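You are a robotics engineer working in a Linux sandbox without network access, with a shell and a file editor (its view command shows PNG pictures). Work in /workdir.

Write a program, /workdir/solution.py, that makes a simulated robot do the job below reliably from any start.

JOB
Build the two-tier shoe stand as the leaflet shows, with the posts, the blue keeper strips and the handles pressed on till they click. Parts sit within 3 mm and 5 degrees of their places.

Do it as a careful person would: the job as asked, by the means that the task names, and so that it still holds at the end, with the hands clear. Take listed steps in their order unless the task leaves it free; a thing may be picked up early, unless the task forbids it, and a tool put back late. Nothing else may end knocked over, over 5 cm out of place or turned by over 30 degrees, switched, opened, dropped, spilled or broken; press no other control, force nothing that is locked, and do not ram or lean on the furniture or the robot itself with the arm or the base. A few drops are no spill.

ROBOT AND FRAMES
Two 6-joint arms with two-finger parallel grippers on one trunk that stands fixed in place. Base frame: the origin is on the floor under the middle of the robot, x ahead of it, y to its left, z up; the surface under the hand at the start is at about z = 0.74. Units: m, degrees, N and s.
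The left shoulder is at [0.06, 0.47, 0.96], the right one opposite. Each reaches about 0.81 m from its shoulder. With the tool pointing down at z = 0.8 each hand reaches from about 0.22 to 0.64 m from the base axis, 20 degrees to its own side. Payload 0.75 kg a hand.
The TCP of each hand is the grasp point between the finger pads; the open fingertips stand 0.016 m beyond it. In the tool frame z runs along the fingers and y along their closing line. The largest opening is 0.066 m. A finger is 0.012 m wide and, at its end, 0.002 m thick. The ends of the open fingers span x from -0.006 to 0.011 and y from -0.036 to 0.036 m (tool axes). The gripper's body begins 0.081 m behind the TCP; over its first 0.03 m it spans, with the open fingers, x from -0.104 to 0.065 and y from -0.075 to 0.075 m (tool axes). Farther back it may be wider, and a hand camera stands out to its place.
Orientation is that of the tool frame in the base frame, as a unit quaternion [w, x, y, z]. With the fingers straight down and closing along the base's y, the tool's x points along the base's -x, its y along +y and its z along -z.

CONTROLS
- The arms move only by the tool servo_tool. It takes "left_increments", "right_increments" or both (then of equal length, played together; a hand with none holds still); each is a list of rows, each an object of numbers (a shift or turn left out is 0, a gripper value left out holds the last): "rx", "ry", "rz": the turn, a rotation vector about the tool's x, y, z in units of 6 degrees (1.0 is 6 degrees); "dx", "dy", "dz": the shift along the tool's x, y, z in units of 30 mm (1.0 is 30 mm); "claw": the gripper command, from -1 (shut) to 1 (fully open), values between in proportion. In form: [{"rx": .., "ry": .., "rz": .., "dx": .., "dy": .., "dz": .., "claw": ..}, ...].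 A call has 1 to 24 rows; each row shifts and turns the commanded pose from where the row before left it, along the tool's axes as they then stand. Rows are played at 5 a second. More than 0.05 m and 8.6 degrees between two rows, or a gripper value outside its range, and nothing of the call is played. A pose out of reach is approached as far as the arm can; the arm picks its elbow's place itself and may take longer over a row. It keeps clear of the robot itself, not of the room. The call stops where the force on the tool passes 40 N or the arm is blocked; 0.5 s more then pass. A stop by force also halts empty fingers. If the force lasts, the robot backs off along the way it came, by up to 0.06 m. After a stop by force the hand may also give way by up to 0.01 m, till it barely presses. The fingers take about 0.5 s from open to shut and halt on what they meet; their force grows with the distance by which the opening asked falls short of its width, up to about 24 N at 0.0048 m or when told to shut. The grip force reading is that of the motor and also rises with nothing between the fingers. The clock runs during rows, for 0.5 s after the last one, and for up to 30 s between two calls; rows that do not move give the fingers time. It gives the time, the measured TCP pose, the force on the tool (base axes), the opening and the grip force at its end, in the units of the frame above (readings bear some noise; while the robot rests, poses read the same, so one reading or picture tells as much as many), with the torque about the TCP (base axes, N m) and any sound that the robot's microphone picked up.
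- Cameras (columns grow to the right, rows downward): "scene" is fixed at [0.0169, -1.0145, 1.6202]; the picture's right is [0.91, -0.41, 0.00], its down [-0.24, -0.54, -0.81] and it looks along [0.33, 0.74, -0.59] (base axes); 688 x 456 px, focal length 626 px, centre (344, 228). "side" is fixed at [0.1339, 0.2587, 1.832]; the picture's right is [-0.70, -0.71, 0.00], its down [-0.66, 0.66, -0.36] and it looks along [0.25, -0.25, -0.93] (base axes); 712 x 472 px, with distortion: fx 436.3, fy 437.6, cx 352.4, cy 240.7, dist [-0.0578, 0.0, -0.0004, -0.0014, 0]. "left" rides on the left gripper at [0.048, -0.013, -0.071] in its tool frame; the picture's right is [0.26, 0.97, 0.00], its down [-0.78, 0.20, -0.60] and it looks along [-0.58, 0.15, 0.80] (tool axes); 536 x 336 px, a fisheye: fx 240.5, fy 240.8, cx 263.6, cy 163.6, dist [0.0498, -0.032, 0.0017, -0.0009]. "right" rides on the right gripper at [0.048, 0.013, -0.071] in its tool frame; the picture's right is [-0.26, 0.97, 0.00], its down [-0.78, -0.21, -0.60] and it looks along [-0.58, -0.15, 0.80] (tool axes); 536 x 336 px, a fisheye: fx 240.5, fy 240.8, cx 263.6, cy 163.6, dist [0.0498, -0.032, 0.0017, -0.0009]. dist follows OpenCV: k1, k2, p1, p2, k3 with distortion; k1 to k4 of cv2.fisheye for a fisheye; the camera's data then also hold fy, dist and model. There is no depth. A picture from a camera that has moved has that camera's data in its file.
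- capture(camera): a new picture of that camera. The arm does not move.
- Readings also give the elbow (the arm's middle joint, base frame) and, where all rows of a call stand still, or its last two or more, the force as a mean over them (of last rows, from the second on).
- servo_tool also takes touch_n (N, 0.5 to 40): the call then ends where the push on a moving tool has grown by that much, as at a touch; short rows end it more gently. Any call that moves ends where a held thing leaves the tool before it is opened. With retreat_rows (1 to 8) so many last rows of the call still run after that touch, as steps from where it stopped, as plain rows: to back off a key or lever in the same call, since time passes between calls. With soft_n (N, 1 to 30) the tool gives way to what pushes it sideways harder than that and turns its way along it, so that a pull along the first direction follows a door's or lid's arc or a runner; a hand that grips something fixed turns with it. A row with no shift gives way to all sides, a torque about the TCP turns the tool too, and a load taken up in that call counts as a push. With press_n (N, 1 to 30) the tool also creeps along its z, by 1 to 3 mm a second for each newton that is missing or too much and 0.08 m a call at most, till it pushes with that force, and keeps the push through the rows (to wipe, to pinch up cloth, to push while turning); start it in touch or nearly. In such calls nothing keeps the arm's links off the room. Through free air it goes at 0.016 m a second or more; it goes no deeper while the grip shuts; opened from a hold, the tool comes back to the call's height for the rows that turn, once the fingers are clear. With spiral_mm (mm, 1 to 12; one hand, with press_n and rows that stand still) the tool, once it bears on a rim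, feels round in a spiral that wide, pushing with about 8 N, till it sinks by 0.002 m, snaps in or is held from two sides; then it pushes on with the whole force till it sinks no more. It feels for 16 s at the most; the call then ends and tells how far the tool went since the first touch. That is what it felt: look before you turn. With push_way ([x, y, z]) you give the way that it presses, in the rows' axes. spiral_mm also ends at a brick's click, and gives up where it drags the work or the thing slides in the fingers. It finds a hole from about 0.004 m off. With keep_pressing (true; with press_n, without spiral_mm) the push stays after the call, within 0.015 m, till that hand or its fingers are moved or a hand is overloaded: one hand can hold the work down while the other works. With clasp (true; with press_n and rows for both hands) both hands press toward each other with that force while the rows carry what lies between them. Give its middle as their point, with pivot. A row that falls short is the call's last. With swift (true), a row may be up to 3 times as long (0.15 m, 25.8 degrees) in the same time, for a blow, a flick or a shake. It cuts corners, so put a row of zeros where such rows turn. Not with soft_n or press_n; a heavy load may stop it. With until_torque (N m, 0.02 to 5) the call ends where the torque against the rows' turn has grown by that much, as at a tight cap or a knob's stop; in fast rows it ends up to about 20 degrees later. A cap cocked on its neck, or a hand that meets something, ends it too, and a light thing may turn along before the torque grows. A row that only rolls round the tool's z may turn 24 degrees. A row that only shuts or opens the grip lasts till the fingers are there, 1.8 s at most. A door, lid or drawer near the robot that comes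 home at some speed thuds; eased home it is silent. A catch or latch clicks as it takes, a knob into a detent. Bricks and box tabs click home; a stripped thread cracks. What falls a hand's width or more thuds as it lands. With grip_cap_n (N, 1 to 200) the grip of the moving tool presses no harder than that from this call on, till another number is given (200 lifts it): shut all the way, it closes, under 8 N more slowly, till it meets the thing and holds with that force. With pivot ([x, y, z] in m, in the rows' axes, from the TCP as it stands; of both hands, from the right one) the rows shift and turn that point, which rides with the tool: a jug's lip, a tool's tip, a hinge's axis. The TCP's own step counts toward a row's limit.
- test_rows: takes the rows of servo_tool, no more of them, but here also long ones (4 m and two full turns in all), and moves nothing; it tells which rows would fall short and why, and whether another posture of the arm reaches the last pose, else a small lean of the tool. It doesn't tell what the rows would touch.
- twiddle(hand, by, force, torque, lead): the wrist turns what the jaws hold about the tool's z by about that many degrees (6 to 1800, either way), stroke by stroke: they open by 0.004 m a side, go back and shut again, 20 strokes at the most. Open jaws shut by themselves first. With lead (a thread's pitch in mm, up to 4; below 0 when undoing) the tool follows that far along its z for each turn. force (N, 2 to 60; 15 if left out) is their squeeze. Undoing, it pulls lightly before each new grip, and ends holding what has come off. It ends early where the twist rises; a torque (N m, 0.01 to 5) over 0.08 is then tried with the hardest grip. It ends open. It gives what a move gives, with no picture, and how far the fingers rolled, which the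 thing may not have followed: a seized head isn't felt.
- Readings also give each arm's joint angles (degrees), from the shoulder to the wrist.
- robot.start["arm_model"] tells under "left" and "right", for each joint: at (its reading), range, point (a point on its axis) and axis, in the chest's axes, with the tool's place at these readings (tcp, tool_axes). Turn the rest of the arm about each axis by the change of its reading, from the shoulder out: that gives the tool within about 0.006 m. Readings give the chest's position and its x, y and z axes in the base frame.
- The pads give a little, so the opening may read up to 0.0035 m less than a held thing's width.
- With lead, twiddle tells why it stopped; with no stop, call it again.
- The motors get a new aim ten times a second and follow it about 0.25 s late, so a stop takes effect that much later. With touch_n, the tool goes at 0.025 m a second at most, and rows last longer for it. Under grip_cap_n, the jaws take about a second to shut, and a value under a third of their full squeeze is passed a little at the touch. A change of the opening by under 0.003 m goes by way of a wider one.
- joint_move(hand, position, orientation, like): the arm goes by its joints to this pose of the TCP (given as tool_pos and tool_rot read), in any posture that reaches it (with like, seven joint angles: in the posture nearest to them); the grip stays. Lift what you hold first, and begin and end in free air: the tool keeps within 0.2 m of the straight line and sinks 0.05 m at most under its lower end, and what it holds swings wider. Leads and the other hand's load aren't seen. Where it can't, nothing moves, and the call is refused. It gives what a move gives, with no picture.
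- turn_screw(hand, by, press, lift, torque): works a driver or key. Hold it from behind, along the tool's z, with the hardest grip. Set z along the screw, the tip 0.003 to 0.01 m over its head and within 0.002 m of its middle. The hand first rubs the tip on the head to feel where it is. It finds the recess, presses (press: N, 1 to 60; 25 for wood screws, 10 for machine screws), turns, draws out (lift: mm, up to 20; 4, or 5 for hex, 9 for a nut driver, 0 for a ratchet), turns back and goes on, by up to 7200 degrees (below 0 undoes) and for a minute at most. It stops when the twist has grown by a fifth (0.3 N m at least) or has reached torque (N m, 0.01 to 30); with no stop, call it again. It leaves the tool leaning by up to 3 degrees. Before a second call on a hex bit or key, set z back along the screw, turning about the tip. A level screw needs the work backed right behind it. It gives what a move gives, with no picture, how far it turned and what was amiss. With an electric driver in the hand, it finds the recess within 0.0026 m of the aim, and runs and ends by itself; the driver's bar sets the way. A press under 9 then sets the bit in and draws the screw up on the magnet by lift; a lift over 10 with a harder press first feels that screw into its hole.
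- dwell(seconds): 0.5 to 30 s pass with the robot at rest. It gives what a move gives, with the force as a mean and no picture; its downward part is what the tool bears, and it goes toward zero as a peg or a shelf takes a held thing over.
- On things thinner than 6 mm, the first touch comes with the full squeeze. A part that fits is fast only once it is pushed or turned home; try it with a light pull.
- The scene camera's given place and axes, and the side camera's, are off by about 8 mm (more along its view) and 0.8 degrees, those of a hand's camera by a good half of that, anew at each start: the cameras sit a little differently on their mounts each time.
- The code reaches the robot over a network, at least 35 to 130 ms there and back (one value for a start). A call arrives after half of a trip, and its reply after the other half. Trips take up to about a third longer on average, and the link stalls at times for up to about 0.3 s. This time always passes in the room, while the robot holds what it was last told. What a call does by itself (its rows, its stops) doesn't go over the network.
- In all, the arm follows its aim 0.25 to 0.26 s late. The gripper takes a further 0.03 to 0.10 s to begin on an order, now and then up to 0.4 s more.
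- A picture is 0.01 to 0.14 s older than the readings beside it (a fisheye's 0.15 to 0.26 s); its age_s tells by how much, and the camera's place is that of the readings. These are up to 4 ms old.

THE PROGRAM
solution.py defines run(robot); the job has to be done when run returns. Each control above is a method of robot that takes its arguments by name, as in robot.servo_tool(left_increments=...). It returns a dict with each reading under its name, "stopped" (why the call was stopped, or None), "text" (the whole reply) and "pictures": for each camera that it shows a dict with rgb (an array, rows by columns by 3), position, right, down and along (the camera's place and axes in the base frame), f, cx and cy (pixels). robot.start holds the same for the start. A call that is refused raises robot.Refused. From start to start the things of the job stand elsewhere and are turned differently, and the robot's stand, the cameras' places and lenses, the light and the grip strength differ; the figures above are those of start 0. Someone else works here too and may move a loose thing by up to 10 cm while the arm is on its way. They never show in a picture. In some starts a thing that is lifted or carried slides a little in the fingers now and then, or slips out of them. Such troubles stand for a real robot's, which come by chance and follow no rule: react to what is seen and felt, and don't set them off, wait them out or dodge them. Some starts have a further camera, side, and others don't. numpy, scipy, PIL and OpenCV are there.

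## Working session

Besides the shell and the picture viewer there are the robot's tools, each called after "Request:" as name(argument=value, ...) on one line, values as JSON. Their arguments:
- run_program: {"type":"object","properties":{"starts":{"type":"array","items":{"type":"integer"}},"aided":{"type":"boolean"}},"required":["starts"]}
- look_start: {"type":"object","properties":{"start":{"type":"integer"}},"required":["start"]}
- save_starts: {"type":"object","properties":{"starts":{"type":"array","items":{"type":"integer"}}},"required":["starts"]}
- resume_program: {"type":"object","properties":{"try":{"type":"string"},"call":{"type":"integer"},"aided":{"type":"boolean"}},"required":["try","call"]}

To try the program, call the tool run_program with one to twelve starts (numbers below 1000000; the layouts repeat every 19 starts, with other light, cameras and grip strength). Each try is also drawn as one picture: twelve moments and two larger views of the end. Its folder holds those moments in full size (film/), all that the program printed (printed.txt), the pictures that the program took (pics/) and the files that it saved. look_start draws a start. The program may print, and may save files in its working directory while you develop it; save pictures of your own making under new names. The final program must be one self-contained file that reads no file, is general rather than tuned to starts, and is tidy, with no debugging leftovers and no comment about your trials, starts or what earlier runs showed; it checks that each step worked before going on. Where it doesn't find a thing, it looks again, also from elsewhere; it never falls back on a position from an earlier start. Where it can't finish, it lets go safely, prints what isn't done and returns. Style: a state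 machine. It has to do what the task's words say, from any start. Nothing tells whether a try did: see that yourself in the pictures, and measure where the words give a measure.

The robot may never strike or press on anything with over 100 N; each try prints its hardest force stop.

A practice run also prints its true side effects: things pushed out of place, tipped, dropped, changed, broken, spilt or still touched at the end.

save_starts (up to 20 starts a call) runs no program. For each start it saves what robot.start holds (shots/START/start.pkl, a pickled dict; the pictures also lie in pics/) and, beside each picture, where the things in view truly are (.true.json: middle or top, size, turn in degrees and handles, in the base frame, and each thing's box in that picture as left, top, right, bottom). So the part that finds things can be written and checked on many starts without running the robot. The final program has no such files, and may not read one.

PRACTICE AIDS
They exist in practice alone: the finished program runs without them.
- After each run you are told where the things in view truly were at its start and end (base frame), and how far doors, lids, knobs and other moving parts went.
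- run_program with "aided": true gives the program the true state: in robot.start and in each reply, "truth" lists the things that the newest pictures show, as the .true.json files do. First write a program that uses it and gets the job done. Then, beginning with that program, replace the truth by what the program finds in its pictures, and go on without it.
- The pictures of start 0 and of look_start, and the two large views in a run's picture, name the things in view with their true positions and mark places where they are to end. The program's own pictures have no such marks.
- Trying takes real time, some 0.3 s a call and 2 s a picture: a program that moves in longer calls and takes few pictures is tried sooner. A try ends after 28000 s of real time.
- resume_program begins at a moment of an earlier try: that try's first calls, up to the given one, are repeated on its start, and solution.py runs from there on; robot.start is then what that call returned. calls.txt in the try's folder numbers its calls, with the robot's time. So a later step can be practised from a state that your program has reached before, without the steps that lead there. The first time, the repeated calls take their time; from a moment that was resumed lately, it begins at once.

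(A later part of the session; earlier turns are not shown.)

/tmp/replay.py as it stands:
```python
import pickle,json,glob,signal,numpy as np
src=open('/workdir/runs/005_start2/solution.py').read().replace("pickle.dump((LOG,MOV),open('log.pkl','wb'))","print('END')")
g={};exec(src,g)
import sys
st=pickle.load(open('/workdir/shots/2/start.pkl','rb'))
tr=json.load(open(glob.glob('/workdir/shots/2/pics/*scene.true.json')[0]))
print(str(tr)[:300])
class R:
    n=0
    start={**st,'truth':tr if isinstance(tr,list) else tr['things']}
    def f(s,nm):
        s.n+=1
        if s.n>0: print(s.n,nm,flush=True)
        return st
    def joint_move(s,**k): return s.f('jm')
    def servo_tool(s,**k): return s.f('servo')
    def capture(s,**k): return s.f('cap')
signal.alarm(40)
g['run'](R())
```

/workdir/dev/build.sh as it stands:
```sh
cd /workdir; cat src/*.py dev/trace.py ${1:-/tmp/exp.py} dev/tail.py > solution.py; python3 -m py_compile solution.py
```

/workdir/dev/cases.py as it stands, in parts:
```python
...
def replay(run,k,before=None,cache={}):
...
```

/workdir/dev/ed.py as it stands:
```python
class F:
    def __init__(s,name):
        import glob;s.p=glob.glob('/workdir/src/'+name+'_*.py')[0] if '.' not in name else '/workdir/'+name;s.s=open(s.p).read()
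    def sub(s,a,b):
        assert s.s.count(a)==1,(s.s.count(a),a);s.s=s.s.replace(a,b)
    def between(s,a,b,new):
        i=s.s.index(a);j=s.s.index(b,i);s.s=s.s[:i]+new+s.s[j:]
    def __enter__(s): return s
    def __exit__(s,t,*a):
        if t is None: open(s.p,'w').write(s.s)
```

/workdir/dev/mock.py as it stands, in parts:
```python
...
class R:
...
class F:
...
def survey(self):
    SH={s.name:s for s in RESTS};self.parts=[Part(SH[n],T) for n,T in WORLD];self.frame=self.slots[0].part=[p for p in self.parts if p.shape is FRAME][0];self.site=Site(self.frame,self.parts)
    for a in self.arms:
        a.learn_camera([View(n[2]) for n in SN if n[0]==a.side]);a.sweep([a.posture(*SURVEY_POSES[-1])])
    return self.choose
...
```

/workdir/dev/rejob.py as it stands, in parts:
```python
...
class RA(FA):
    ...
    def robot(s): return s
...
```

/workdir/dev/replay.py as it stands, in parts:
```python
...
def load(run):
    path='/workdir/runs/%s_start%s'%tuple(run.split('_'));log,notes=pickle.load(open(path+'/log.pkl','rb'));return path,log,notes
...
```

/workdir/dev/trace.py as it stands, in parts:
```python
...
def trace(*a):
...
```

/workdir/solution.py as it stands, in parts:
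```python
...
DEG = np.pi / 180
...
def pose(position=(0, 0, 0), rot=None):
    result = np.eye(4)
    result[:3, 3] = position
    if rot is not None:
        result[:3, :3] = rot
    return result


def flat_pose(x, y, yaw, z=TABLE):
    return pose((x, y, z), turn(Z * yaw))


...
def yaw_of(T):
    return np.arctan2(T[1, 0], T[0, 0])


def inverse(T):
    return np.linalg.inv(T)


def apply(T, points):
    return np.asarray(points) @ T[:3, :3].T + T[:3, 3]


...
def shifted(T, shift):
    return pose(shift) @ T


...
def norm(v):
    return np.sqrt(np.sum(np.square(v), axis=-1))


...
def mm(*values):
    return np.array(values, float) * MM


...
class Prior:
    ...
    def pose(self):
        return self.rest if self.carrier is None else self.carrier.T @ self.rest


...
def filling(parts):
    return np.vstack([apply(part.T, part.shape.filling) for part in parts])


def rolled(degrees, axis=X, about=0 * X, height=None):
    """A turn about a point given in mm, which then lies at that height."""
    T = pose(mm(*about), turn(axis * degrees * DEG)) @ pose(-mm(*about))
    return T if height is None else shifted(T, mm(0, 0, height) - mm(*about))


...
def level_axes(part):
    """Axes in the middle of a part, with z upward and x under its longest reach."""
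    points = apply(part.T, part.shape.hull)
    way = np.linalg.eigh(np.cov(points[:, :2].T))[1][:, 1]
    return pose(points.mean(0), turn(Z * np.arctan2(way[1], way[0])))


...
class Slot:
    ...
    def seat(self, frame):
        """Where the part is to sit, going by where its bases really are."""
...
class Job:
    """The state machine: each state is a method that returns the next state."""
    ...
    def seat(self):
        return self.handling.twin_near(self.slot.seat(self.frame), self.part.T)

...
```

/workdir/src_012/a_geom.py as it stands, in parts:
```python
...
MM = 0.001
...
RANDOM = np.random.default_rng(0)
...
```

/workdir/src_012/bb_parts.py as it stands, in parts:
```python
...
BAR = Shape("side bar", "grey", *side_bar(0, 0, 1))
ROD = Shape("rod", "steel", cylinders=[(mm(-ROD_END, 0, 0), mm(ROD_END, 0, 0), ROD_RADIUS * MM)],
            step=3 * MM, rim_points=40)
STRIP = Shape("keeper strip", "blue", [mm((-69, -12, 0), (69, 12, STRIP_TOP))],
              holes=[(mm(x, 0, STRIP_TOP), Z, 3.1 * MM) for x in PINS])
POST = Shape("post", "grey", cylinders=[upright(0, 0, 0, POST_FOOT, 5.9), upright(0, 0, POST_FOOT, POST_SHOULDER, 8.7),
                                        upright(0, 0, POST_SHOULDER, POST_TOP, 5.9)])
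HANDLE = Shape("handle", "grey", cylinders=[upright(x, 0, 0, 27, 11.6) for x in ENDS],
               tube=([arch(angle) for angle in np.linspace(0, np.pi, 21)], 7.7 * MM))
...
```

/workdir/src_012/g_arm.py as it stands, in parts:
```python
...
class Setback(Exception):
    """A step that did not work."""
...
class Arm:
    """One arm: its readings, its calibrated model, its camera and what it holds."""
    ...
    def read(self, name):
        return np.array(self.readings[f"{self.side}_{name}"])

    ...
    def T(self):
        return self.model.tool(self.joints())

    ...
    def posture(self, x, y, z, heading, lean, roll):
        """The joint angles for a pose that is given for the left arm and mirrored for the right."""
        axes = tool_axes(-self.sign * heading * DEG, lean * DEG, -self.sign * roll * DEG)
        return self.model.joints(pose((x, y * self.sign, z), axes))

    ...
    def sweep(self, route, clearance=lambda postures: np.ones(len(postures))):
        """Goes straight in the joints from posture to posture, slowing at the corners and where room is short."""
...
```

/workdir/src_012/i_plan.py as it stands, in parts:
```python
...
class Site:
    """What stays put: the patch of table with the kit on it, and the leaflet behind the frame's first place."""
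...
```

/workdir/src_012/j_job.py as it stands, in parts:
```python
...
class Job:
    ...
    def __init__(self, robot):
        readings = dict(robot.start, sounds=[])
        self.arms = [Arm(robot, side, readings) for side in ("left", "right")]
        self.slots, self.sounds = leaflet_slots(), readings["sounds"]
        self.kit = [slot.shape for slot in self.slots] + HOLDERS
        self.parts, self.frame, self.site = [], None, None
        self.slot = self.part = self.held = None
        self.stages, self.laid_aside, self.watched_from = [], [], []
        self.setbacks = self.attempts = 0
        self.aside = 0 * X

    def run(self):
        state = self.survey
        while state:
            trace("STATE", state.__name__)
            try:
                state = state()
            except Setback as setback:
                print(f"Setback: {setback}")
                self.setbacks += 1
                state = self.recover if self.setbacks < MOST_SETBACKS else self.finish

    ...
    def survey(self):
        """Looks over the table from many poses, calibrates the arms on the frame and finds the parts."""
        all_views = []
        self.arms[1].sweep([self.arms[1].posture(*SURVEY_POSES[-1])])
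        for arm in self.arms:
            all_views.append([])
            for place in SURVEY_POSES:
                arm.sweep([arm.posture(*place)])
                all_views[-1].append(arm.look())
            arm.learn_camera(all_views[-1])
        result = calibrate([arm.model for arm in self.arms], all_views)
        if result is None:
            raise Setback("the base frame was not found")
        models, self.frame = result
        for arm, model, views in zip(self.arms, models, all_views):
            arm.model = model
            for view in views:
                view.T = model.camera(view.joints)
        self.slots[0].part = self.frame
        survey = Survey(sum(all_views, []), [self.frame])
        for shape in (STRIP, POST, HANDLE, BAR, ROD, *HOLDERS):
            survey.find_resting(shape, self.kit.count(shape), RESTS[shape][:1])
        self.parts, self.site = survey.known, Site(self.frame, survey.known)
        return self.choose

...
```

View /workdir/runs/012_start86/o070.jpg

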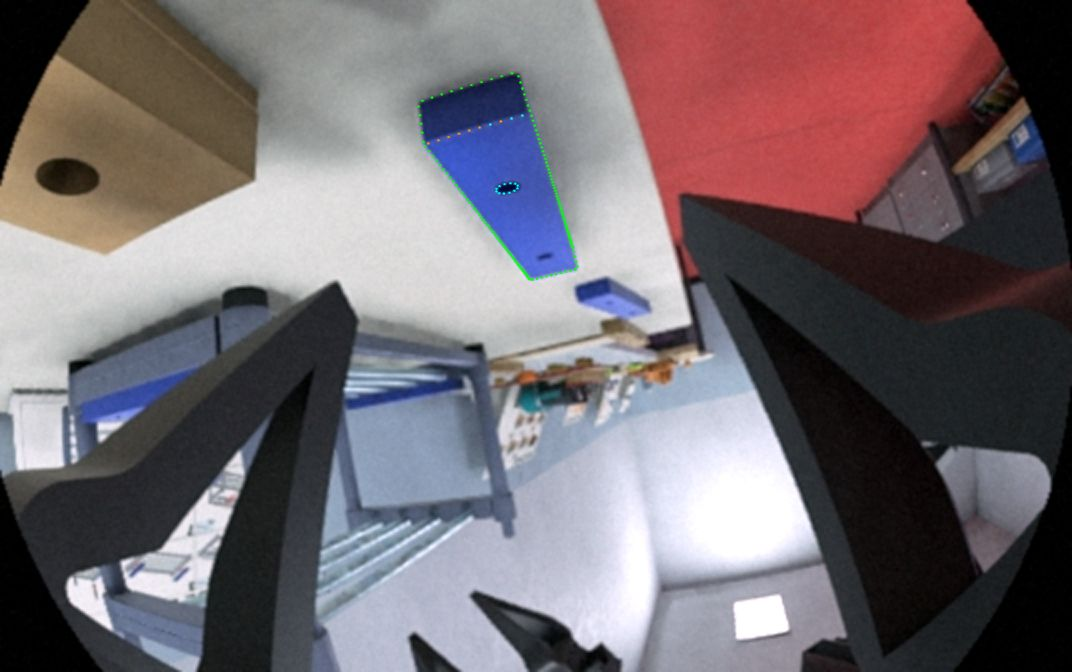

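```bash
cd /workdir; python3 dev/sum.py 012 | sed 's/ | /|/g' | cut -c1-620
```

```text
012_start78 |lr1 L1 |lr2 L1 |lr3 L1 =1.8 |lr4 L1 =2.9 |lrs L1 * P5:-0 |lls L1 * P5:-0 |flp L6 * P5:0 |frp L8 * P5:1 |nlp L9 * P5:0 |nrp L7 * |lb H L34 =1.8 |rb L33 |ur1 L-0 |ur2 L0 |ur3 L1 =1.9 |ur4 L0 =1.8 |urs * L-1 |uls * L-1 |lh H L7 * P5:-1 |rh L6 * P5:-1
012_start82 |lr1 L1 |lr2 L2 P2:2 P5:2 P9:2 L1 |lr3 L2 P2:1 |lr4 L1 |lrs H L6 P3:6 L0 * P5:-1 |lls L1 * P5:0 |flp A L8 * P5:1 |frp L8 * P5:-1 |nlp L7 * P5:0 |nrp L7 * |lb H L33 |rb L33 |ur1 L2 P2:1 |ur2 L0 |ur3 L1 |ur4 L1 |urs * L-1 |uls L0 * P5:-1 |lh H L8 * P5:-1 |rh L4 *
012_start84 |lr1 L10 P3:5 L4 P3:-1 |lr2 L6 P3:5 L3 P3:0 |lr3 L1 |lr4 L1 |lrs L1 * P5:-1 |lls L0 * P5:-1 |flp L9 * P5:-0 |frp L8 * P5:0 |nlp L8 * P5:0 |nrp L7 * |lb H L33 |rb L32 |ur1 L2 P2:-2 |ur2 L3 P2:-0 |ur3 L2 P2:1 |ur4 L-0 |urs L0 * P5:-1 |uls * L-1 |lh H L7 * P5:-0 |rh L7 *
012_start85 |lr1 L0 =1.7 |lr2 L2 P2:0 |lr3 L2 P2:2 |lr4 L1 |lrs L7 * P3:2 |lls L1 * P5:-1 |flp A L9 * P5:1 |frp L6 * P5:0 |nlp L7 * P5:-0 |nrp L7 * P5:-0 |lb H L34 |rb H L34 |ur1 L1 |ur2 L2 P2:1 |ur3 L-1 =6.3 R@471 L2 P2:-0 |ur4 L0 =2.0 |urs * L-0 |uls L1 * P5:-0 |lh H L9 * P5:-1 =1.9 |rh L8 *
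012_start86 |lr1 L1 |lr2 L7 P3:-0 |lr3 L7 P3:-0 |lr4 L0 |lrs R@147 H L2 * P5:-0 |lls L0 * P5:-1 |flp A L18 P3:18 L6 * P5:0 |frp L5 * P5:0 |nlp L6 * P5:-1 |nrp L8 * P5:0 |lb H L42 P3:27 |rb L33 |ur1 L-0 |ur2 L0 |ur3 L6 P3:1 |ur4 L2 P2:-0 |urs R@521 L7 P3:7 L1 * P5:-1 |uls * L-1 |lh H L7 * P5:-1 |rh L15 * P3:-1
012_start87 |lr1 L6 P3:6 L2 P2:0 =1.8 |lr2 L1 |lr3 L2 P2:1 |lr4 L1 =1.7 |lrs L1 * P5:-1 |lls L6 P3:6 * |flp L6 * P5:-0 |frp L7 * P5:1 |nlp L8 * P5:-0 |nrp L7 * P5:0 |lb H L42 P3:41 L32 |rb L40 P3:30 |ur1 L-1 |ur2 L-1 =3.3 |ur3 L-0 =3.2 |ur4 L1 |urs R@489 * L-1 |uls L0 * P5:-1 |lh H L10 * |rh L6 * P5:0
012_start88 |lr1 L9 P3:6 L4 P3:-1 =1.8 |lr2 L6 P3:6 L3 P2:1 |lr3 L5 P3:1 =2.0 |lr4 L5 P3:6 L4 P3:0 =2.2 |lrs L1 * P5:-0 |lls * L1 |flp L6 * P5:1 |frp L8 * P5:1 |nlp L15 * P3:1 |nrp L8 * P5:1 |lb H L33 P2:-1 |rb L34 |ur1 L-1 |ur2 L1 |ur3 L-0 |ur4 L-0 |urs L2 * P5:1 |uls * L-0 |lh H L8 * P5:-1 |rh L7 * P5:-0
012_start89 |lr1 H L6 P3:5 L8 P3:-0 |lr2 L3 P3:-0 |lr3 L6 P3:5 L3 P2:1 =1.8 |lr4 L5 P3:6 L3 P2:0 =1.7 |lrs L6 * P3:-0 |lls L1 * P5:-0 |flp H L8 * P5:-0 |frp L8 * P5:-0 |nlp L8 * P5:1 |nrp L6 * |lb H L34 P2:-2 |rb L34 |ur1 L2 P2:-1 =2.0 |ur2 L2 P2:1 |ur3 L1 =1.7 |ur4 L1 |urs R@525 L5 * P3:-0 |uls L0 * P5:-1 |lh H L9 * P5:-0 |rh L14 P3:5 * P5:-1
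012_start90 |lr1 L6 P3:6 L3 P3:1 =3.2 |lr2 L7 P3:-0 =2.1 |lr3 L6 P3:5 L2 =1.8 |lr4 L4 P3:0 =2.3 |lrs L1 * P5:-0 |lls L0 * P5:-1 |flp H L9 * P5:-1 |frp L9 * P5:0 |nlp L8 * P5:-0 |nrp L7 * P5:0 |lb H L33 P2:-0 |rb L33 |ur1 L-1 |ur2 L0 |ur3 L0 =1.8 |ur4 L0 |urs L-0 * P5:-2 |uls * L0 |lh H L7 * P5:-1 |rh L7 * P5:-0
012_start91 |lr1 L7 P3:0 =2.8 |lr2 L1 |lr3 L2 P2:0 =2.2 |lr4 L1 =2.2 |lrs L0 * P5:-0 |lls L1 * P5:-0 |flp H L8 * P5:-0 |frp L6 * P5:-0 |nlp L5 * P5:0 |nrp L6 * P5:1 |lb H L31 |rb L32 |ur1 L-0 =2.2 |ur2 L2 P2:-1 =3.0 |ur3 L5 P3:4 L-0 |ur4 L1 =2.0 |urs L1 * P5:-1 |uls L1 * P5:-1 |lh H L7 * P5:-0 |rh L11 P3:4 *
012_start92 |lr1 L2 P2:1 |lr2 L4 P3:0 |lr3 L2 P2:2 P5:2 P9:1 =2.0 |lr4 L1 =2.5 |lrs L1 * P5:-0 |lls L1 * P5:-0 |flp L6 * |frp L8 * P5:-0 |nlp L8 * P5:2 |nrp L7 * P5:1 |lb R@309 H L34 |rb L34 |ur1 L1 =1.7 |ur2 L0 |ur3 L1 |ur4 L1 =2.0 |urs L1 * P5:-0 |uls L2 * P5:-0 |lh H L8 * |rh L7 * P5:-0
012_start94 |lr1 L5 P3:4 L2 P2:0 |lr2 L7 P3:6 L3 P2:0 =2.9 |lr3 L0 =2.4 |lr4 L5 P3:5 L3 P2:0 =2.2 |lrs L0 * P5:-0 |lls L1 * P5:-0 |flp L8 * P5:-0 |frp L8 * P5:-0 |nlp L17 P3:17 L9 * P5:-0 |nrp L6 * P5:1 |lb H L33 |rb L33 |ur1 L1 |ur2 L1 |ur3 L1 |ur4 L0 |urs L5 * P3:-1 |uls L1 * P5:-1 |lh H L8 * P5:-1 |rh L16 * P3:1
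```

```bash
cd /workdir; grep -h "Setback" runs/0*/printed.txt | sed 's/row [0-9]*/row N/' | cut -c1-150 | sort | uniq -c | sort -rn | head -30; python3 - <<'E'
exec(open('/workdir/dev/replay.py').read())
for run in ('010_75','011_75'):
    path,log,notes=load(run)
    for i,l in enumerate(log):
        r=l[2]
        if r.get('stopped'):
            sd='left' if 'left_increments' in l[1] or l[1].get('hand')=='left' else 'right'
            print(run,i,l[0],[len(v) for v in l[1].values()],r['stopped'][:70],r['time_s'],r[sd+'_tool_pos'],'prev',[(log[k][2].get('time_s'),log[k][2].get(sd+'_tool_pos'),log[k][2].get(sd+'_grip_width')) for k in (i-2,i-1)])
E
```

```text
     12 Setback: the rod is not where it was expected
      7 Setback: no rod can be brought to its place
      6 Setback: the upper right keeper strip does not go in
      6 Setback: the right side bar does not go in
      5 Setback: the right hand met something on its way to the keeper strip
      5 Setback: the post is not where it was expected
      5 Setback: the lower rod 3 does not go in
      5 Setback: the left hand met something on its way to the post
      4 Setback: the post has been moved
      4 Setback: the base frame is not where it was expected
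      3 Setback: the left arm finds no free way
      3 Setback: the keeper strip has been moved
      2 Setback: the upper rod 1 does not go home
      2 Setback: the side bar has been moved
      2 Setback: the right hand did not get hold of the keeper strip
      2 Setback: the lower rod 3 does not sit in its place
      2 Setback: the lower rod 3 does not sit fast in its place
      2 Setback: the lower rod 1 does not sit in its place
      2 Setback: the left hand did not get hold of the keeper strip
      2 Setback: the left arm was stopped: stopped in row N (left hand): the held thing left the tool; the commanded pose is now the measured one
      2 Setback: no loose rod is in sight
      1 Setback: the upper rod 3 does not sit fast in its place
      1 Setback: the upper rod 1 does not go in
      1 Setback: the rod has been moved
      1 Setback: the right side bar does not sit in its place
      1 Setback: the right arm was stopped: stopped in row N (right hand): the force on the tool passed its limit at 44 N (the readings are from after the sto
      1 Setback: the right arm was stopped in row N (right hand): the held thing left the tool; the commanded pose is now the measured one
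      1 Setback: the right arm was stopped in row N (right hand): the force on the tool passed its limit at 40 N (the readings are from after the stop); the c
      1 Setback: the right arm finds no free way
      1 Setback: the near right post does not go in
010_75 59 servo_tool [7] stopped in row 7 (left hand): the held thing left the tool; the comman 110.9 [0.4791, 0.2501, 0.8093] prev [(107.5, [0.478, 0.2509, 0.7625], 0.0238), (108.7, [0.4781, 0.2512, 0.7624], 0.0089)]
010_75 133 servo_tool [23] stopped in row 18 (left hand): the held thing left the tool; the comma 240.9 [0.5198, 0.0838, 0.8715] prev [(234.6, [0.477, 0.3129, 0.7628], 0.0089), (236.7, [0.4786, 0.3124, 0.8088], 0.0089)]
011_75 246 servo_tool [24] stopped in row 11 (left hand): the held thing left the tool; the comma 462.9 [0.5057, 0.2224, 0.8302] prev [(458.0, [0.4761, 0.3436, 0.7627], 0.0089), (460.0, [0.4757, 0.3434, 0.8071], 0.0089)]
011_75 467 servo_tool [24] stopped in row 10 (right hand): the held thing left the tool; the comm 901.1 [0.478, -0.2206, 0.9728] prev [(896.1, [0.4805, -0.2286, 0.8068], 0.0232), (896.9, [0.4805, -0.2286, 0.8069], 0.0232)]
```

```bash
cd /workdir; python3 - <<'E'
exec(open('dev/ed.py').read())
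with F('j') as f:
    f.sub("""            except Setback as setback:
                print""","""            except (Setback, self.robot.Refused) as setback:
                print""")
    f.sub("""        readings = dict(robot.start, sounds=[])
""","""        self.robot, readings = robot, dict(robot.start, sounds=[])
""")
    f.sub("""        all_views = []
        self.arms[1].sweep""","""        all_views, elsewhere = [], RANDOM.uniform(-1, 1, 6) * SURVEY_LEEWAY * (self.setbacks > 0)
        self.arms[1].sweep""")
    f.sub("""                arm.sweep([arm.posture(*place)])""","""                arm.sweep([arm.posture(*place + elsewhere)])""")
    f.sub("""Site(self.frame, survey.known)
        return self.choose""","""Site(self.frame, survey.known)
        return self.choose if len(self.parts) == len(self.kit) else self.look_again""")
    f.sub("""GAP = 6""","""SURVEY_LEEWAY = (0.03, 0.04, 0, 10, 5, 15)  # by how much they may differ when the survey is repeated
GAP = 6""")
E
cat > dev/inject.py <<'E'
LIMIT = 9000
# practice only: the harness opens the fingers during a carry, to exercise the recovery states
_play = Arm.play
_DROPS = None
def _dropping_play(self, aims, opening=None):
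    global _DROPS, _RNG
    if _DROPS is None:
        _RNG = np.random.default_rng(int(abs(self.lens.raw).sum()) % 100000)
        names = lambda shape: [s.name for s in JOB.slots if s.shape is shape]
        _DROPS = {_RNG.choice(names(shape)) for shape in (STRIP, POST, HANDLE)} | {_RNG.choice(names(BAR) + names(ROD)[4:])}
    import inspect
    if self.load and JOB.slot.name in _DROPS and len(aims) > 6 and any(f.function == 'sweep' for f in inspect.stack()[:4]):
        _DROPS.discard(JOB.slot.name)
        _play(self, aims[:_RNG.integers(2, len(aims))])
        trace('DROP', JOB.slot.name, np.round(self.load.T[:3, 3] / MM))
        print('test drop:', JOB.slot.name)
        width = self.opening
        _play(self, [self.aim] * 3, width + 8 * MM); _play(self, [self.aim] * 3, 0)
        self.opening = width
        raise Setback('(test) the held thing left the tool')
    return _play(self, aims, opening)
Arm.play = _dropping_play
E
sh dev/build.sh dev/inject.py; cp -r src src_013; export OMP_NUM_THREADS=1; timeout 300 python3 dev/mock.py 3 | tail -3
```

```text
The shoe stand is built.
3 rows 2936 calls 390 cpu 109
```

```bash
cd /workdir; rm dev/inject.py; sh dev/build.sh; grep -c "_dropping_play" solution.py; cat dev/mock.py; cat dev/env.py
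```

```text
0
"""Kinematic dry run with perfect vision: python3 dev/mock.py world..."""
import sys,pickle,glob,os,time,io
for f in sorted(glob.glob('/workdir/src/*.py')): exec(compile(open(f).read(),f,'exec'))
os.makedirs('/tmp/m'+sys.argv[1],exist_ok=True);os.chdir('/tmp/m'+sys.argv[1]);exec(open('/workdir/dev/trace.py').read())
_,SN=pickle.load(open('/workdir/runs/008_start22/log.pkl','rb'))
class R:
    Refused=KeyError
    def __init__(s,st):
        s.start=pickle.load(open(f'/workdir/shots/{st}/start.pkl','rb'));s.rd=dict(s.start);s.T={};s.n=0;s.calls=0
        for sd in ('left','right'): s.T[sd]=pose(s.rd[sd+'_tool_pos'],Rotation.from_quat(np.roll(s.rd[sd+'_tool_rot'],-1)).as_matrix())
    def rep(s):
        s.calls+=1
        for sd,sg in (('left',1),('right',-1)):
            T=s.T[sd];q=backward(np.array([.06,.47*sg,.96]),T)
            if (q<JOINT_LOW-6*DEG).any() or (q>JOINT_HIGH+6*DEG).any(): print('range',sd,np.round(q/DEG))
            s.rd.update({sd+'_tool_pos':T[:3,3].tolist(),sd+'_tool_rot':np.roll(Rotation.from_matrix(T[:3,:3]).as_quat(),1).tolist(),sd+'_joint angles':np.insert(q/DEG*np.where([1,0,0,1,0,1],-sg,1),2,0).tolist()})
        return {**s.rd,'stopped':None,'text':'heard: snap'}
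    def servo_tool(s,**k):
        for sd in s.T:
            for r in k.get(sd+'_increments',[]):
                d=np.array([r.get('d'+c,0) for c in 'xyz'])*.03;w=np.array([r.get('r'+c,0) for c in 'xyz'])*6*DEG
                assert norm(d)<.05 and norm(w)<8.6*DEG;s.T[sd]=s.T[sd]@pose(d,turn(w));s.n+=1
                if 'claw' in r: s.rd[sd+'_grip_width']=(r['claw']+1)/2*OPEN or WIDTH[0]
        return s.rep()
    def joint_move(s,hand,position,orientation):
        s.T[hand]=pose(position,Rotation.from_quat(np.roll(orientation,-1)).as_matrix());return s.rep()
    def dwell(s,seconds): return s.rep()
    def capture(s,camera): return s.start
def joint_lag(q,way): return np.zeros(6)
WIDTH=[0];_take=Job.take
def take(self,stage): WIDTH[0]=self.handling.widths[stage.grasp];_take(self,stage);WIDTH[0]=0
Job.take=take
class F:
    def support(s,*a): return 999,1.
Job.observe=lambda *a,**k:F()
def survey(self):
    SH={s.name:s for s in RESTS};self.parts=[Part(SH[n],T) for n,T in WORLD];self.frame=self.slots[0].part=[p for p in self.parts if p.shape is FRAME][0];self.site=Site(self.frame,self.parts)
    for a in self.arms:
        a.learn_camera([View(n[2]) for n in SN if n[0]==a.side]);a.sweep([a.posture(*SURVEY_POSES[-1])])
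    return self.choose
Job.survey=survey
Job.look_again=lambda s:s.finish
_plan=Job.plan
def plan(self):
    try: r=_plan(self)
    except Setback: why(self);raise
    if self.slots.index(self.slot)<int(os.environ.get('FROM',0)):
        p=self.stages[0].part;p.T=self.slot.seat(self.frame);self.slot.part=p;return self.choose
    return r
Job.plan=plan
def why(j):
    h=HANDLING[j.slot.shape];room=j.room()
    for p in j.loose(j.slot.shape)+[Part(j.slot.shape,j.slot.seat(j.frame))]:
      for arm in j.arms:
        out=[]
        for G in h.all_grasps.reshape(-1,4,4):
            T=p.T@G;r=[]
            for P,o in ((T,h.opening),(shifted(T,LIFT*Z),h.opening),(shifted(T,STAND_OFF*Z),OPEN),(backed(T),OPEN)):
                q=arm.model.joints(P)
                if not within_range(q): r.append((-99,0));continue
                d=room.clearances(arm.spheres(q,o));k=d.argmin();r.append((round(d[k]/MM),int(k)))
            out.append((min(r[0][0],r[1][0],max(r[2][0],r[3][0])),f"x{apply(G,(PAD_X,0,.007))[0]/MM:.0f} l{np.degrees(np.arcsin(G[0,2])):.0f}{'v' if T[2,0]<0 else '^'}",r))
        print(arm.side,np.round((inverse(j.frame.T)@p.T)[:3,3]/MM),[o for o in sorted(out)[::-1][:2] if o[0]>-99])
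_route=plan_route
def plan_route(arm,goal,clearance):
    r=_route(arm,goal,clearance)
    if r is None:
        e=np.array([arm.joints(),goal]);print('no route',arm.side,np.round(e/DEG).tolist(),np.round(clearance(e)/MM,1),np.round(apply(inverse(JOB.frame.T),arm.model.tool(e)[:,:3,3])/MM).tolist())
        for T in arm.model.tool(e):
            q=arm.model.joints(np.array([shifted(T,Z*k) for k in np.arange(0,.27,.02)]));print('  up',np.round(clearance(q)/MM),JOB.room().clearances(arm.bulk(q)).argmin(1),within_range(q)*1)
    return r
for st in sys.argv[1:]:
    WORLD=pickle.load(open('/workdir/dev/worlds.pkl','rb'))[int(st)];t0=time.time()
    r=R(0);trace('WORLD',st);run(r);print(st,'rows',r.n,'calls',r.calls,'cpu %.0f'%(time.time()-t0),flush=True)
import sys,pickle,time,json,glob,os
sys.path.insert(0,'/workdir/dev')
from mont import mont
from plot import plot
CENTRE_SHIFT=0
for f in sorted(glob.glob('/workdir/src/*.py'))+['/workdir/dev/pshapes.py']: exec(compile(open(f).read(),f,'exec'))
np.set_printoptions(linewidth=200,suppress=True,precision=3)
def overlay(view,edges,scale=2):
    im=cv2.resize(np.clip(view.raw*1.3,0,255).astype(np.uint8),None,fx=scale,fy=scale,interpolation=cv2.INTER_CUBIC)
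    for e in edges:
        if e.view is not view: continue
        P=(view.project(apply(e.part.T,e.point))+.5)*scale-.5;m=e.misses()
        for p,f,mm,pol in zip(P,e.found,m,e.polarity):
            c=((0,255,0) if pol else (0,255,255)) if f and abs(mm)<1 else ((255,0,0) if pol else (255,150,0))
            cv2.circle(im,(int(round(p[0]*16)),int(round(p[1]*16))),12,c,-1,cv2.LINE_AA,4)
    return im
def Q(r,side):
    sg=1 if side=='right' else -1;sh=np.array([.06,-.47*sg,.96])
    q=np.array(r[side+'_joint angles'])[[0,1,3,4,5,6]]*[sg,1,1,sg,1,sg]*DEG
    w,x,y,z=r[side+'_tool_rot'];T=pose(r[side+'_tool_pos'],Rotation.from_quat([x,y,z,w]).as_matrix())
    J=jacobian(q);d=difference(T,forward(sh,q)[0]);W=np.array([1/1e-4]*3+[1/(.05*DEG)]*3)
    return q+np.linalg.lstsq(np.vstack([J*W[:,None],np.eye(6)/(.04*DEG)]),np.r_[d*W,np.zeros(6)],rcond=None)[0]
def truth(st): return json.load(open(f'/workdir/shots/{st%19}/pics/000_scene.true.json'))['things']
def trace(*a): print(*a)
```

```bash
cd /workdir; grep -c "_dropping_play" solution.py; cat > dev/mockfall.py <<'E'
"""Offline planning check for parts that lie in unusual ways: python3 dev/mockfall.py seed kind..."""
import sys
src=open('/workdir/dev/mock.py').read().split("for st in sys.argv[1:]:")[0]
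exec(src)
def why(j): pass
plan_route=_route
rng=np.random.default_rng(int(sys.argv[1]))
KINDS={'post':(POST,(7,8,9,10),[rolled(90,Y,(0,0,90),9)]),
 'handle':(HANDLE,(19,20),[rolled(90,X,(0,0,45),10)]),
 'strip':(STRIP,(5,6,17,18),[rolled(90,X,(0,0,6.3),12),rolled(180,X,(0,0,6.3),6.3),pose()]),
 'bar':(BAR,(11,12),[rolled(90,X,(0,0,13),12),rolled(180,X,(0,0,14),14),rolled(270,X,(0,0,13),12),pose()]),
 'rod':(ROD,(13,14,15,16),[pose(mm(0,0,5))])}
_choose=Job.choose
def choose(self):
    global DESC
    if self.slots[1].part is None:
        for slot in self.slots[1:K]:
            p=min(self.loose(slot.shape),key=lambda p:norm(p.T[:3,3]-self.frame.T[:3,3]));p.T=slot.seat(self.frame);slot.part=p
        loose=self.loose(SHAPE);p=loose[0];self.parts=[q for q in self.parts if q not in loose[1:]]
        others=[q for q in self.parts if q is not p];tree=cKDTree(filling(others));target=self.slots[K].seat(self.frame)[:3,3];home=p.T[:3,3].copy()
        r=rng.integers(len(LYING))
        for _ in range(3000):
            xy=home+(target-home)*rng.random()+rng.normal(size=3)*.05
            T=flat_pose(xy[0],xy[1],rng.uniform(0,6.28))@LYING[r]@pose(-SHAPE.hull.mean(0)*(1,1,0))
            loc=apply(inverse(self.frame.T)@T,SHAPE.hull);on=(abs(loc.mean(0)[:2])<mm(50,140)).all()
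            if on: T=shifted(T,Z*(.176 if K>16 and rng.random()<.7 else .0305))
            pts=apply(T,SHAPE.skin)
            if pts[:,0].min()<self.frame.T[0,3]-.27 or loc[:,0].max()>.13: continue
            if tree.query(pts[pts[:,2]>pts[:,2].min()+.004])[0].min()>.003: break
        p.T=T;DESC='rest %d at %s yaw %.0f'%(r,np.round(apply(inverse(self.frame.T),pts.mean(0))/MM),yaw_of(inverse(self.frame.T)@level_axes(p))/DEG%180)
    if self.slots[K].part: return None
    return _choose(self)
Job.choose=choose
Job.finish=lambda s:None
_ho=Job.hand_over;_sa=Job.set_aside
def ho(s): STEPS.append('H');return _ho(s)
def sa(s): STEPS.append('A');return _sa(s)
Job.hand_over=ho;Job.set_aside=sa
for kind in sys.argv[2:]:
  SHAPE,SL,LYING=KINDS[kind]
  for n in range(int(os.environ.get('N',10))):
    st=rng.integers(19);K=rng.choice(SL);STEPS=[]
    WORLD=pickle.load(open('/workdir/dev/worlds.pkl','rb'))[st];t0=time.time()
    r=R(0);trace('WORLD',st);run(r);print(kind,'OK ' if JOB.slots[K].part else 'BAD','world',st,'slot',K,DESC,''.join(STEPS),'cpu %.0f'%(time.time()-t0),flush=True)
E
export OMP_NUM_THREADS=1 OPENBLAS_NUM_THREADS=1
(N=12 timeout 550 python3 dev/mockfall.py 100 post strip > /tmp/f1.txt 2>&1 & N=12 timeout 550 python3 dev/mockfall.py 101 handle bar > /tmp/f2.txt 2>&1; wait); cat /tmp/f1.txt /tmp/f2.txt | cut -c1-150
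```

```text
0
Setback: no post can be brought to its place
post BAD world 14 slot 10 rest 0 at [-140. -150.    8.] yaw 108  cpu 1
Setback: no post can be brought to its place
post BAD world 9 slot 9 rest 0 at [-143.   28.    8.] yaw 97  cpu 1
Setback: no post can be brought to its place
post BAD world 15 slot 10 rest 0 at [-145. -259.    8.] yaw 96  cpu 1
Setback: no post can be brought to its place
post BAD world 4 slot 10 rest 0 at [-133. -211.    8.] yaw 133 A cpu 2
Setback: no post can be brought to its place
post BAD world 7 slot 9 rest 0 at [-144.  163.    8.] yaw 72  cpu 1
Setback: no post can be brought to its place
post BAD world 1 slot 8 rest 0 at [ -31. -208.    8.] yaw 2  cpu 1
post OK  world 8 slot 7 rest 0 at [ 6. 59. 39.] yaw 40  cpu 3
Setback: no post can be brought to its place
post BAD world 11 slot 10 rest 0 at [ -70. -360.    8.] yaw 16  cpu 1
Setback: no post can be brought to its place
post BAD world 9 slot 8 rest 0 at [-124. -308.    8.] yaw 108  cpu 1
Setback: no post can be brought to its place
post BAD world 11 slot 10 rest 0 at [-274. -419.    8.] yaw 75  cpu 1
Setback: no post can be brought to its place
post BAD world 15 slot 10 rest 0 at [-162. -140.    8.] yaw 83  cpu 1
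Setback: no post can be brought to its place
post BAD world 5 slot 8 rest 0 at [ -99. -535.    8.] yaw 12  cpu 1
Setback: no keeper strip can be brought to its place
strip BAD world 9 slot 18 rest 1 at [-184.  -21.    6.] yaw 151  cpu 1
strip OK  world 4 slot 5 rest 0 at [-15.  14.  43.] yaw 152 H cpu 6
Setback: no keeper strip can be brought to its place
strip BAD world 12 slot 18 rest 1 at [-63. 244.   6.] yaw 112  cpu 1
strip OK  world 17 slot 18 rest 2 at [-188.   85.    7.] yaw 15  cpu 4
Setback: no keeper strip can be brought to its place
strip BAD world 16 slot 6 rest 1 at [ 37. 110.  36.] yaw 7  cpu 1
strip OK  world 18 slot 5 rest 0 at [-159.  -81.   12.] yaw 81 H cpu 8
strip OK  world 0 slot 17 rest 2 at [-188.  -78.    7.] yaw 158  cpu 5
Setback: no keeper strip can be brought to its place
strip BAD world 2 slot 6 rest 1 at [-51. -17.  36.] yaw 122  cpu 1
Setback: no keeper strip can be brought to its place
strip BAD world 11 slot 5 rest 1 at [-156.  102.    6.] yaw 64  cpu 1
Setback: no keeper strip can be brought to its place
strip BAD world 16 slot 6 rest 1 at [ 3. 47. 36.] yaw 117  cpu 1
strip OK  world 13 slot 5 rest 0 at [ -17. -112.   43.] yaw 131 HH cpu 7
strip OK  world 2 slot 6 rest 2 at [ 24. 236.   7.] yaw 125  cpu 3
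handle OK  world 5 slot 20 rest 0 at [ -12. -324.   11.] yaw 41 HH cpu 12
handle OK  world 6 slot 20 rest 0 at [ -44. -332.   11.] yaw 165 H cpu 11
handle OK  world 11 slot 19 rest 0 at [ -14. -348.   11.] yaw 31 H cpu 9
handle OK  world 6 slot 19 rest 0 at [ -16. -292.   11.] yaw 162 H cpu 29
handle OK  world 3 slot 20 rest 0 at [  -2. -372.   11.] yaw 18 HH cpu 10
handle OK  world 2 slot 19 rest 0 at [  33. -281.   11.] yaw 86 H cpu 12
handle OK  world 15 slot 20 rest 0 at [  26. -295.   11.] yaw 125 HH cpu 25
handle OK  world 14 slot 20 rest 0 at [ -23. -450.   11.] yaw 111 HH cpu 14
handle OK  world 13 slot 19 rest 0 at [  24. -261.   11.] yaw 124 H cpu 11
handle OK  world 1 slot 20 rest 0 at [  24. -459.   11.] yaw 178 HH cpu 11
handle OK  world 14 slot 20 rest 0 at [ -27. -400.   11.] yaw 129 HH cpu 14
handle OK  world 0 slot 19 rest 0 at [ -24. -346.   11.] yaw 152 H cpu 11
bar OK  world 7 slot 11 rest 2 at [-1. -2. 41.] yaw 168 HH cpu 8
bar OK  world 1 slot 11 rest 3 at [-34. -37.  44.] yaw 165  cpu 4
bar OK  world 11 slot 11 rest 0 at [39. 37. 44.] yaw 135 HH cpu 7
bar OK  world 6 slot 12 rest 1 at [   2. -285.   15.] yaw 14 HH cpu 10
bar OK  world 12 slot 11 rest 0 at [-21. -18.  44.] yaw 28 HHH cpu 10
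bar OK  world 15 slot 11 rest 2 at [-1. -1. 41.] yaw 46 H cpu 6
bar OK  world 14 slot 11 rest 2 at [-32.  13.  41.] yaw 1 H cpu 7
bar OK  world 12 slot 11 rest 2 at [ -33. -107.   41.] yaw 4 H cpu 7
bar OK  world 8 slot 12 rest 1 at [ -31. -263.   15.] yaw 4 HH cpu 7
bar OK  world 5 slot 11 rest 2 at [ 8. 55. 41.] yaw 41 H cpu 5
bar OK  world 1 slot 12 rest 2 at [ -40. -257.   11.] yaw 173 HH cpu 5
bar OK  world 9 slot 11 rest 1 at [-31. -10.  45.] yaw 38 HH cpu 4
```

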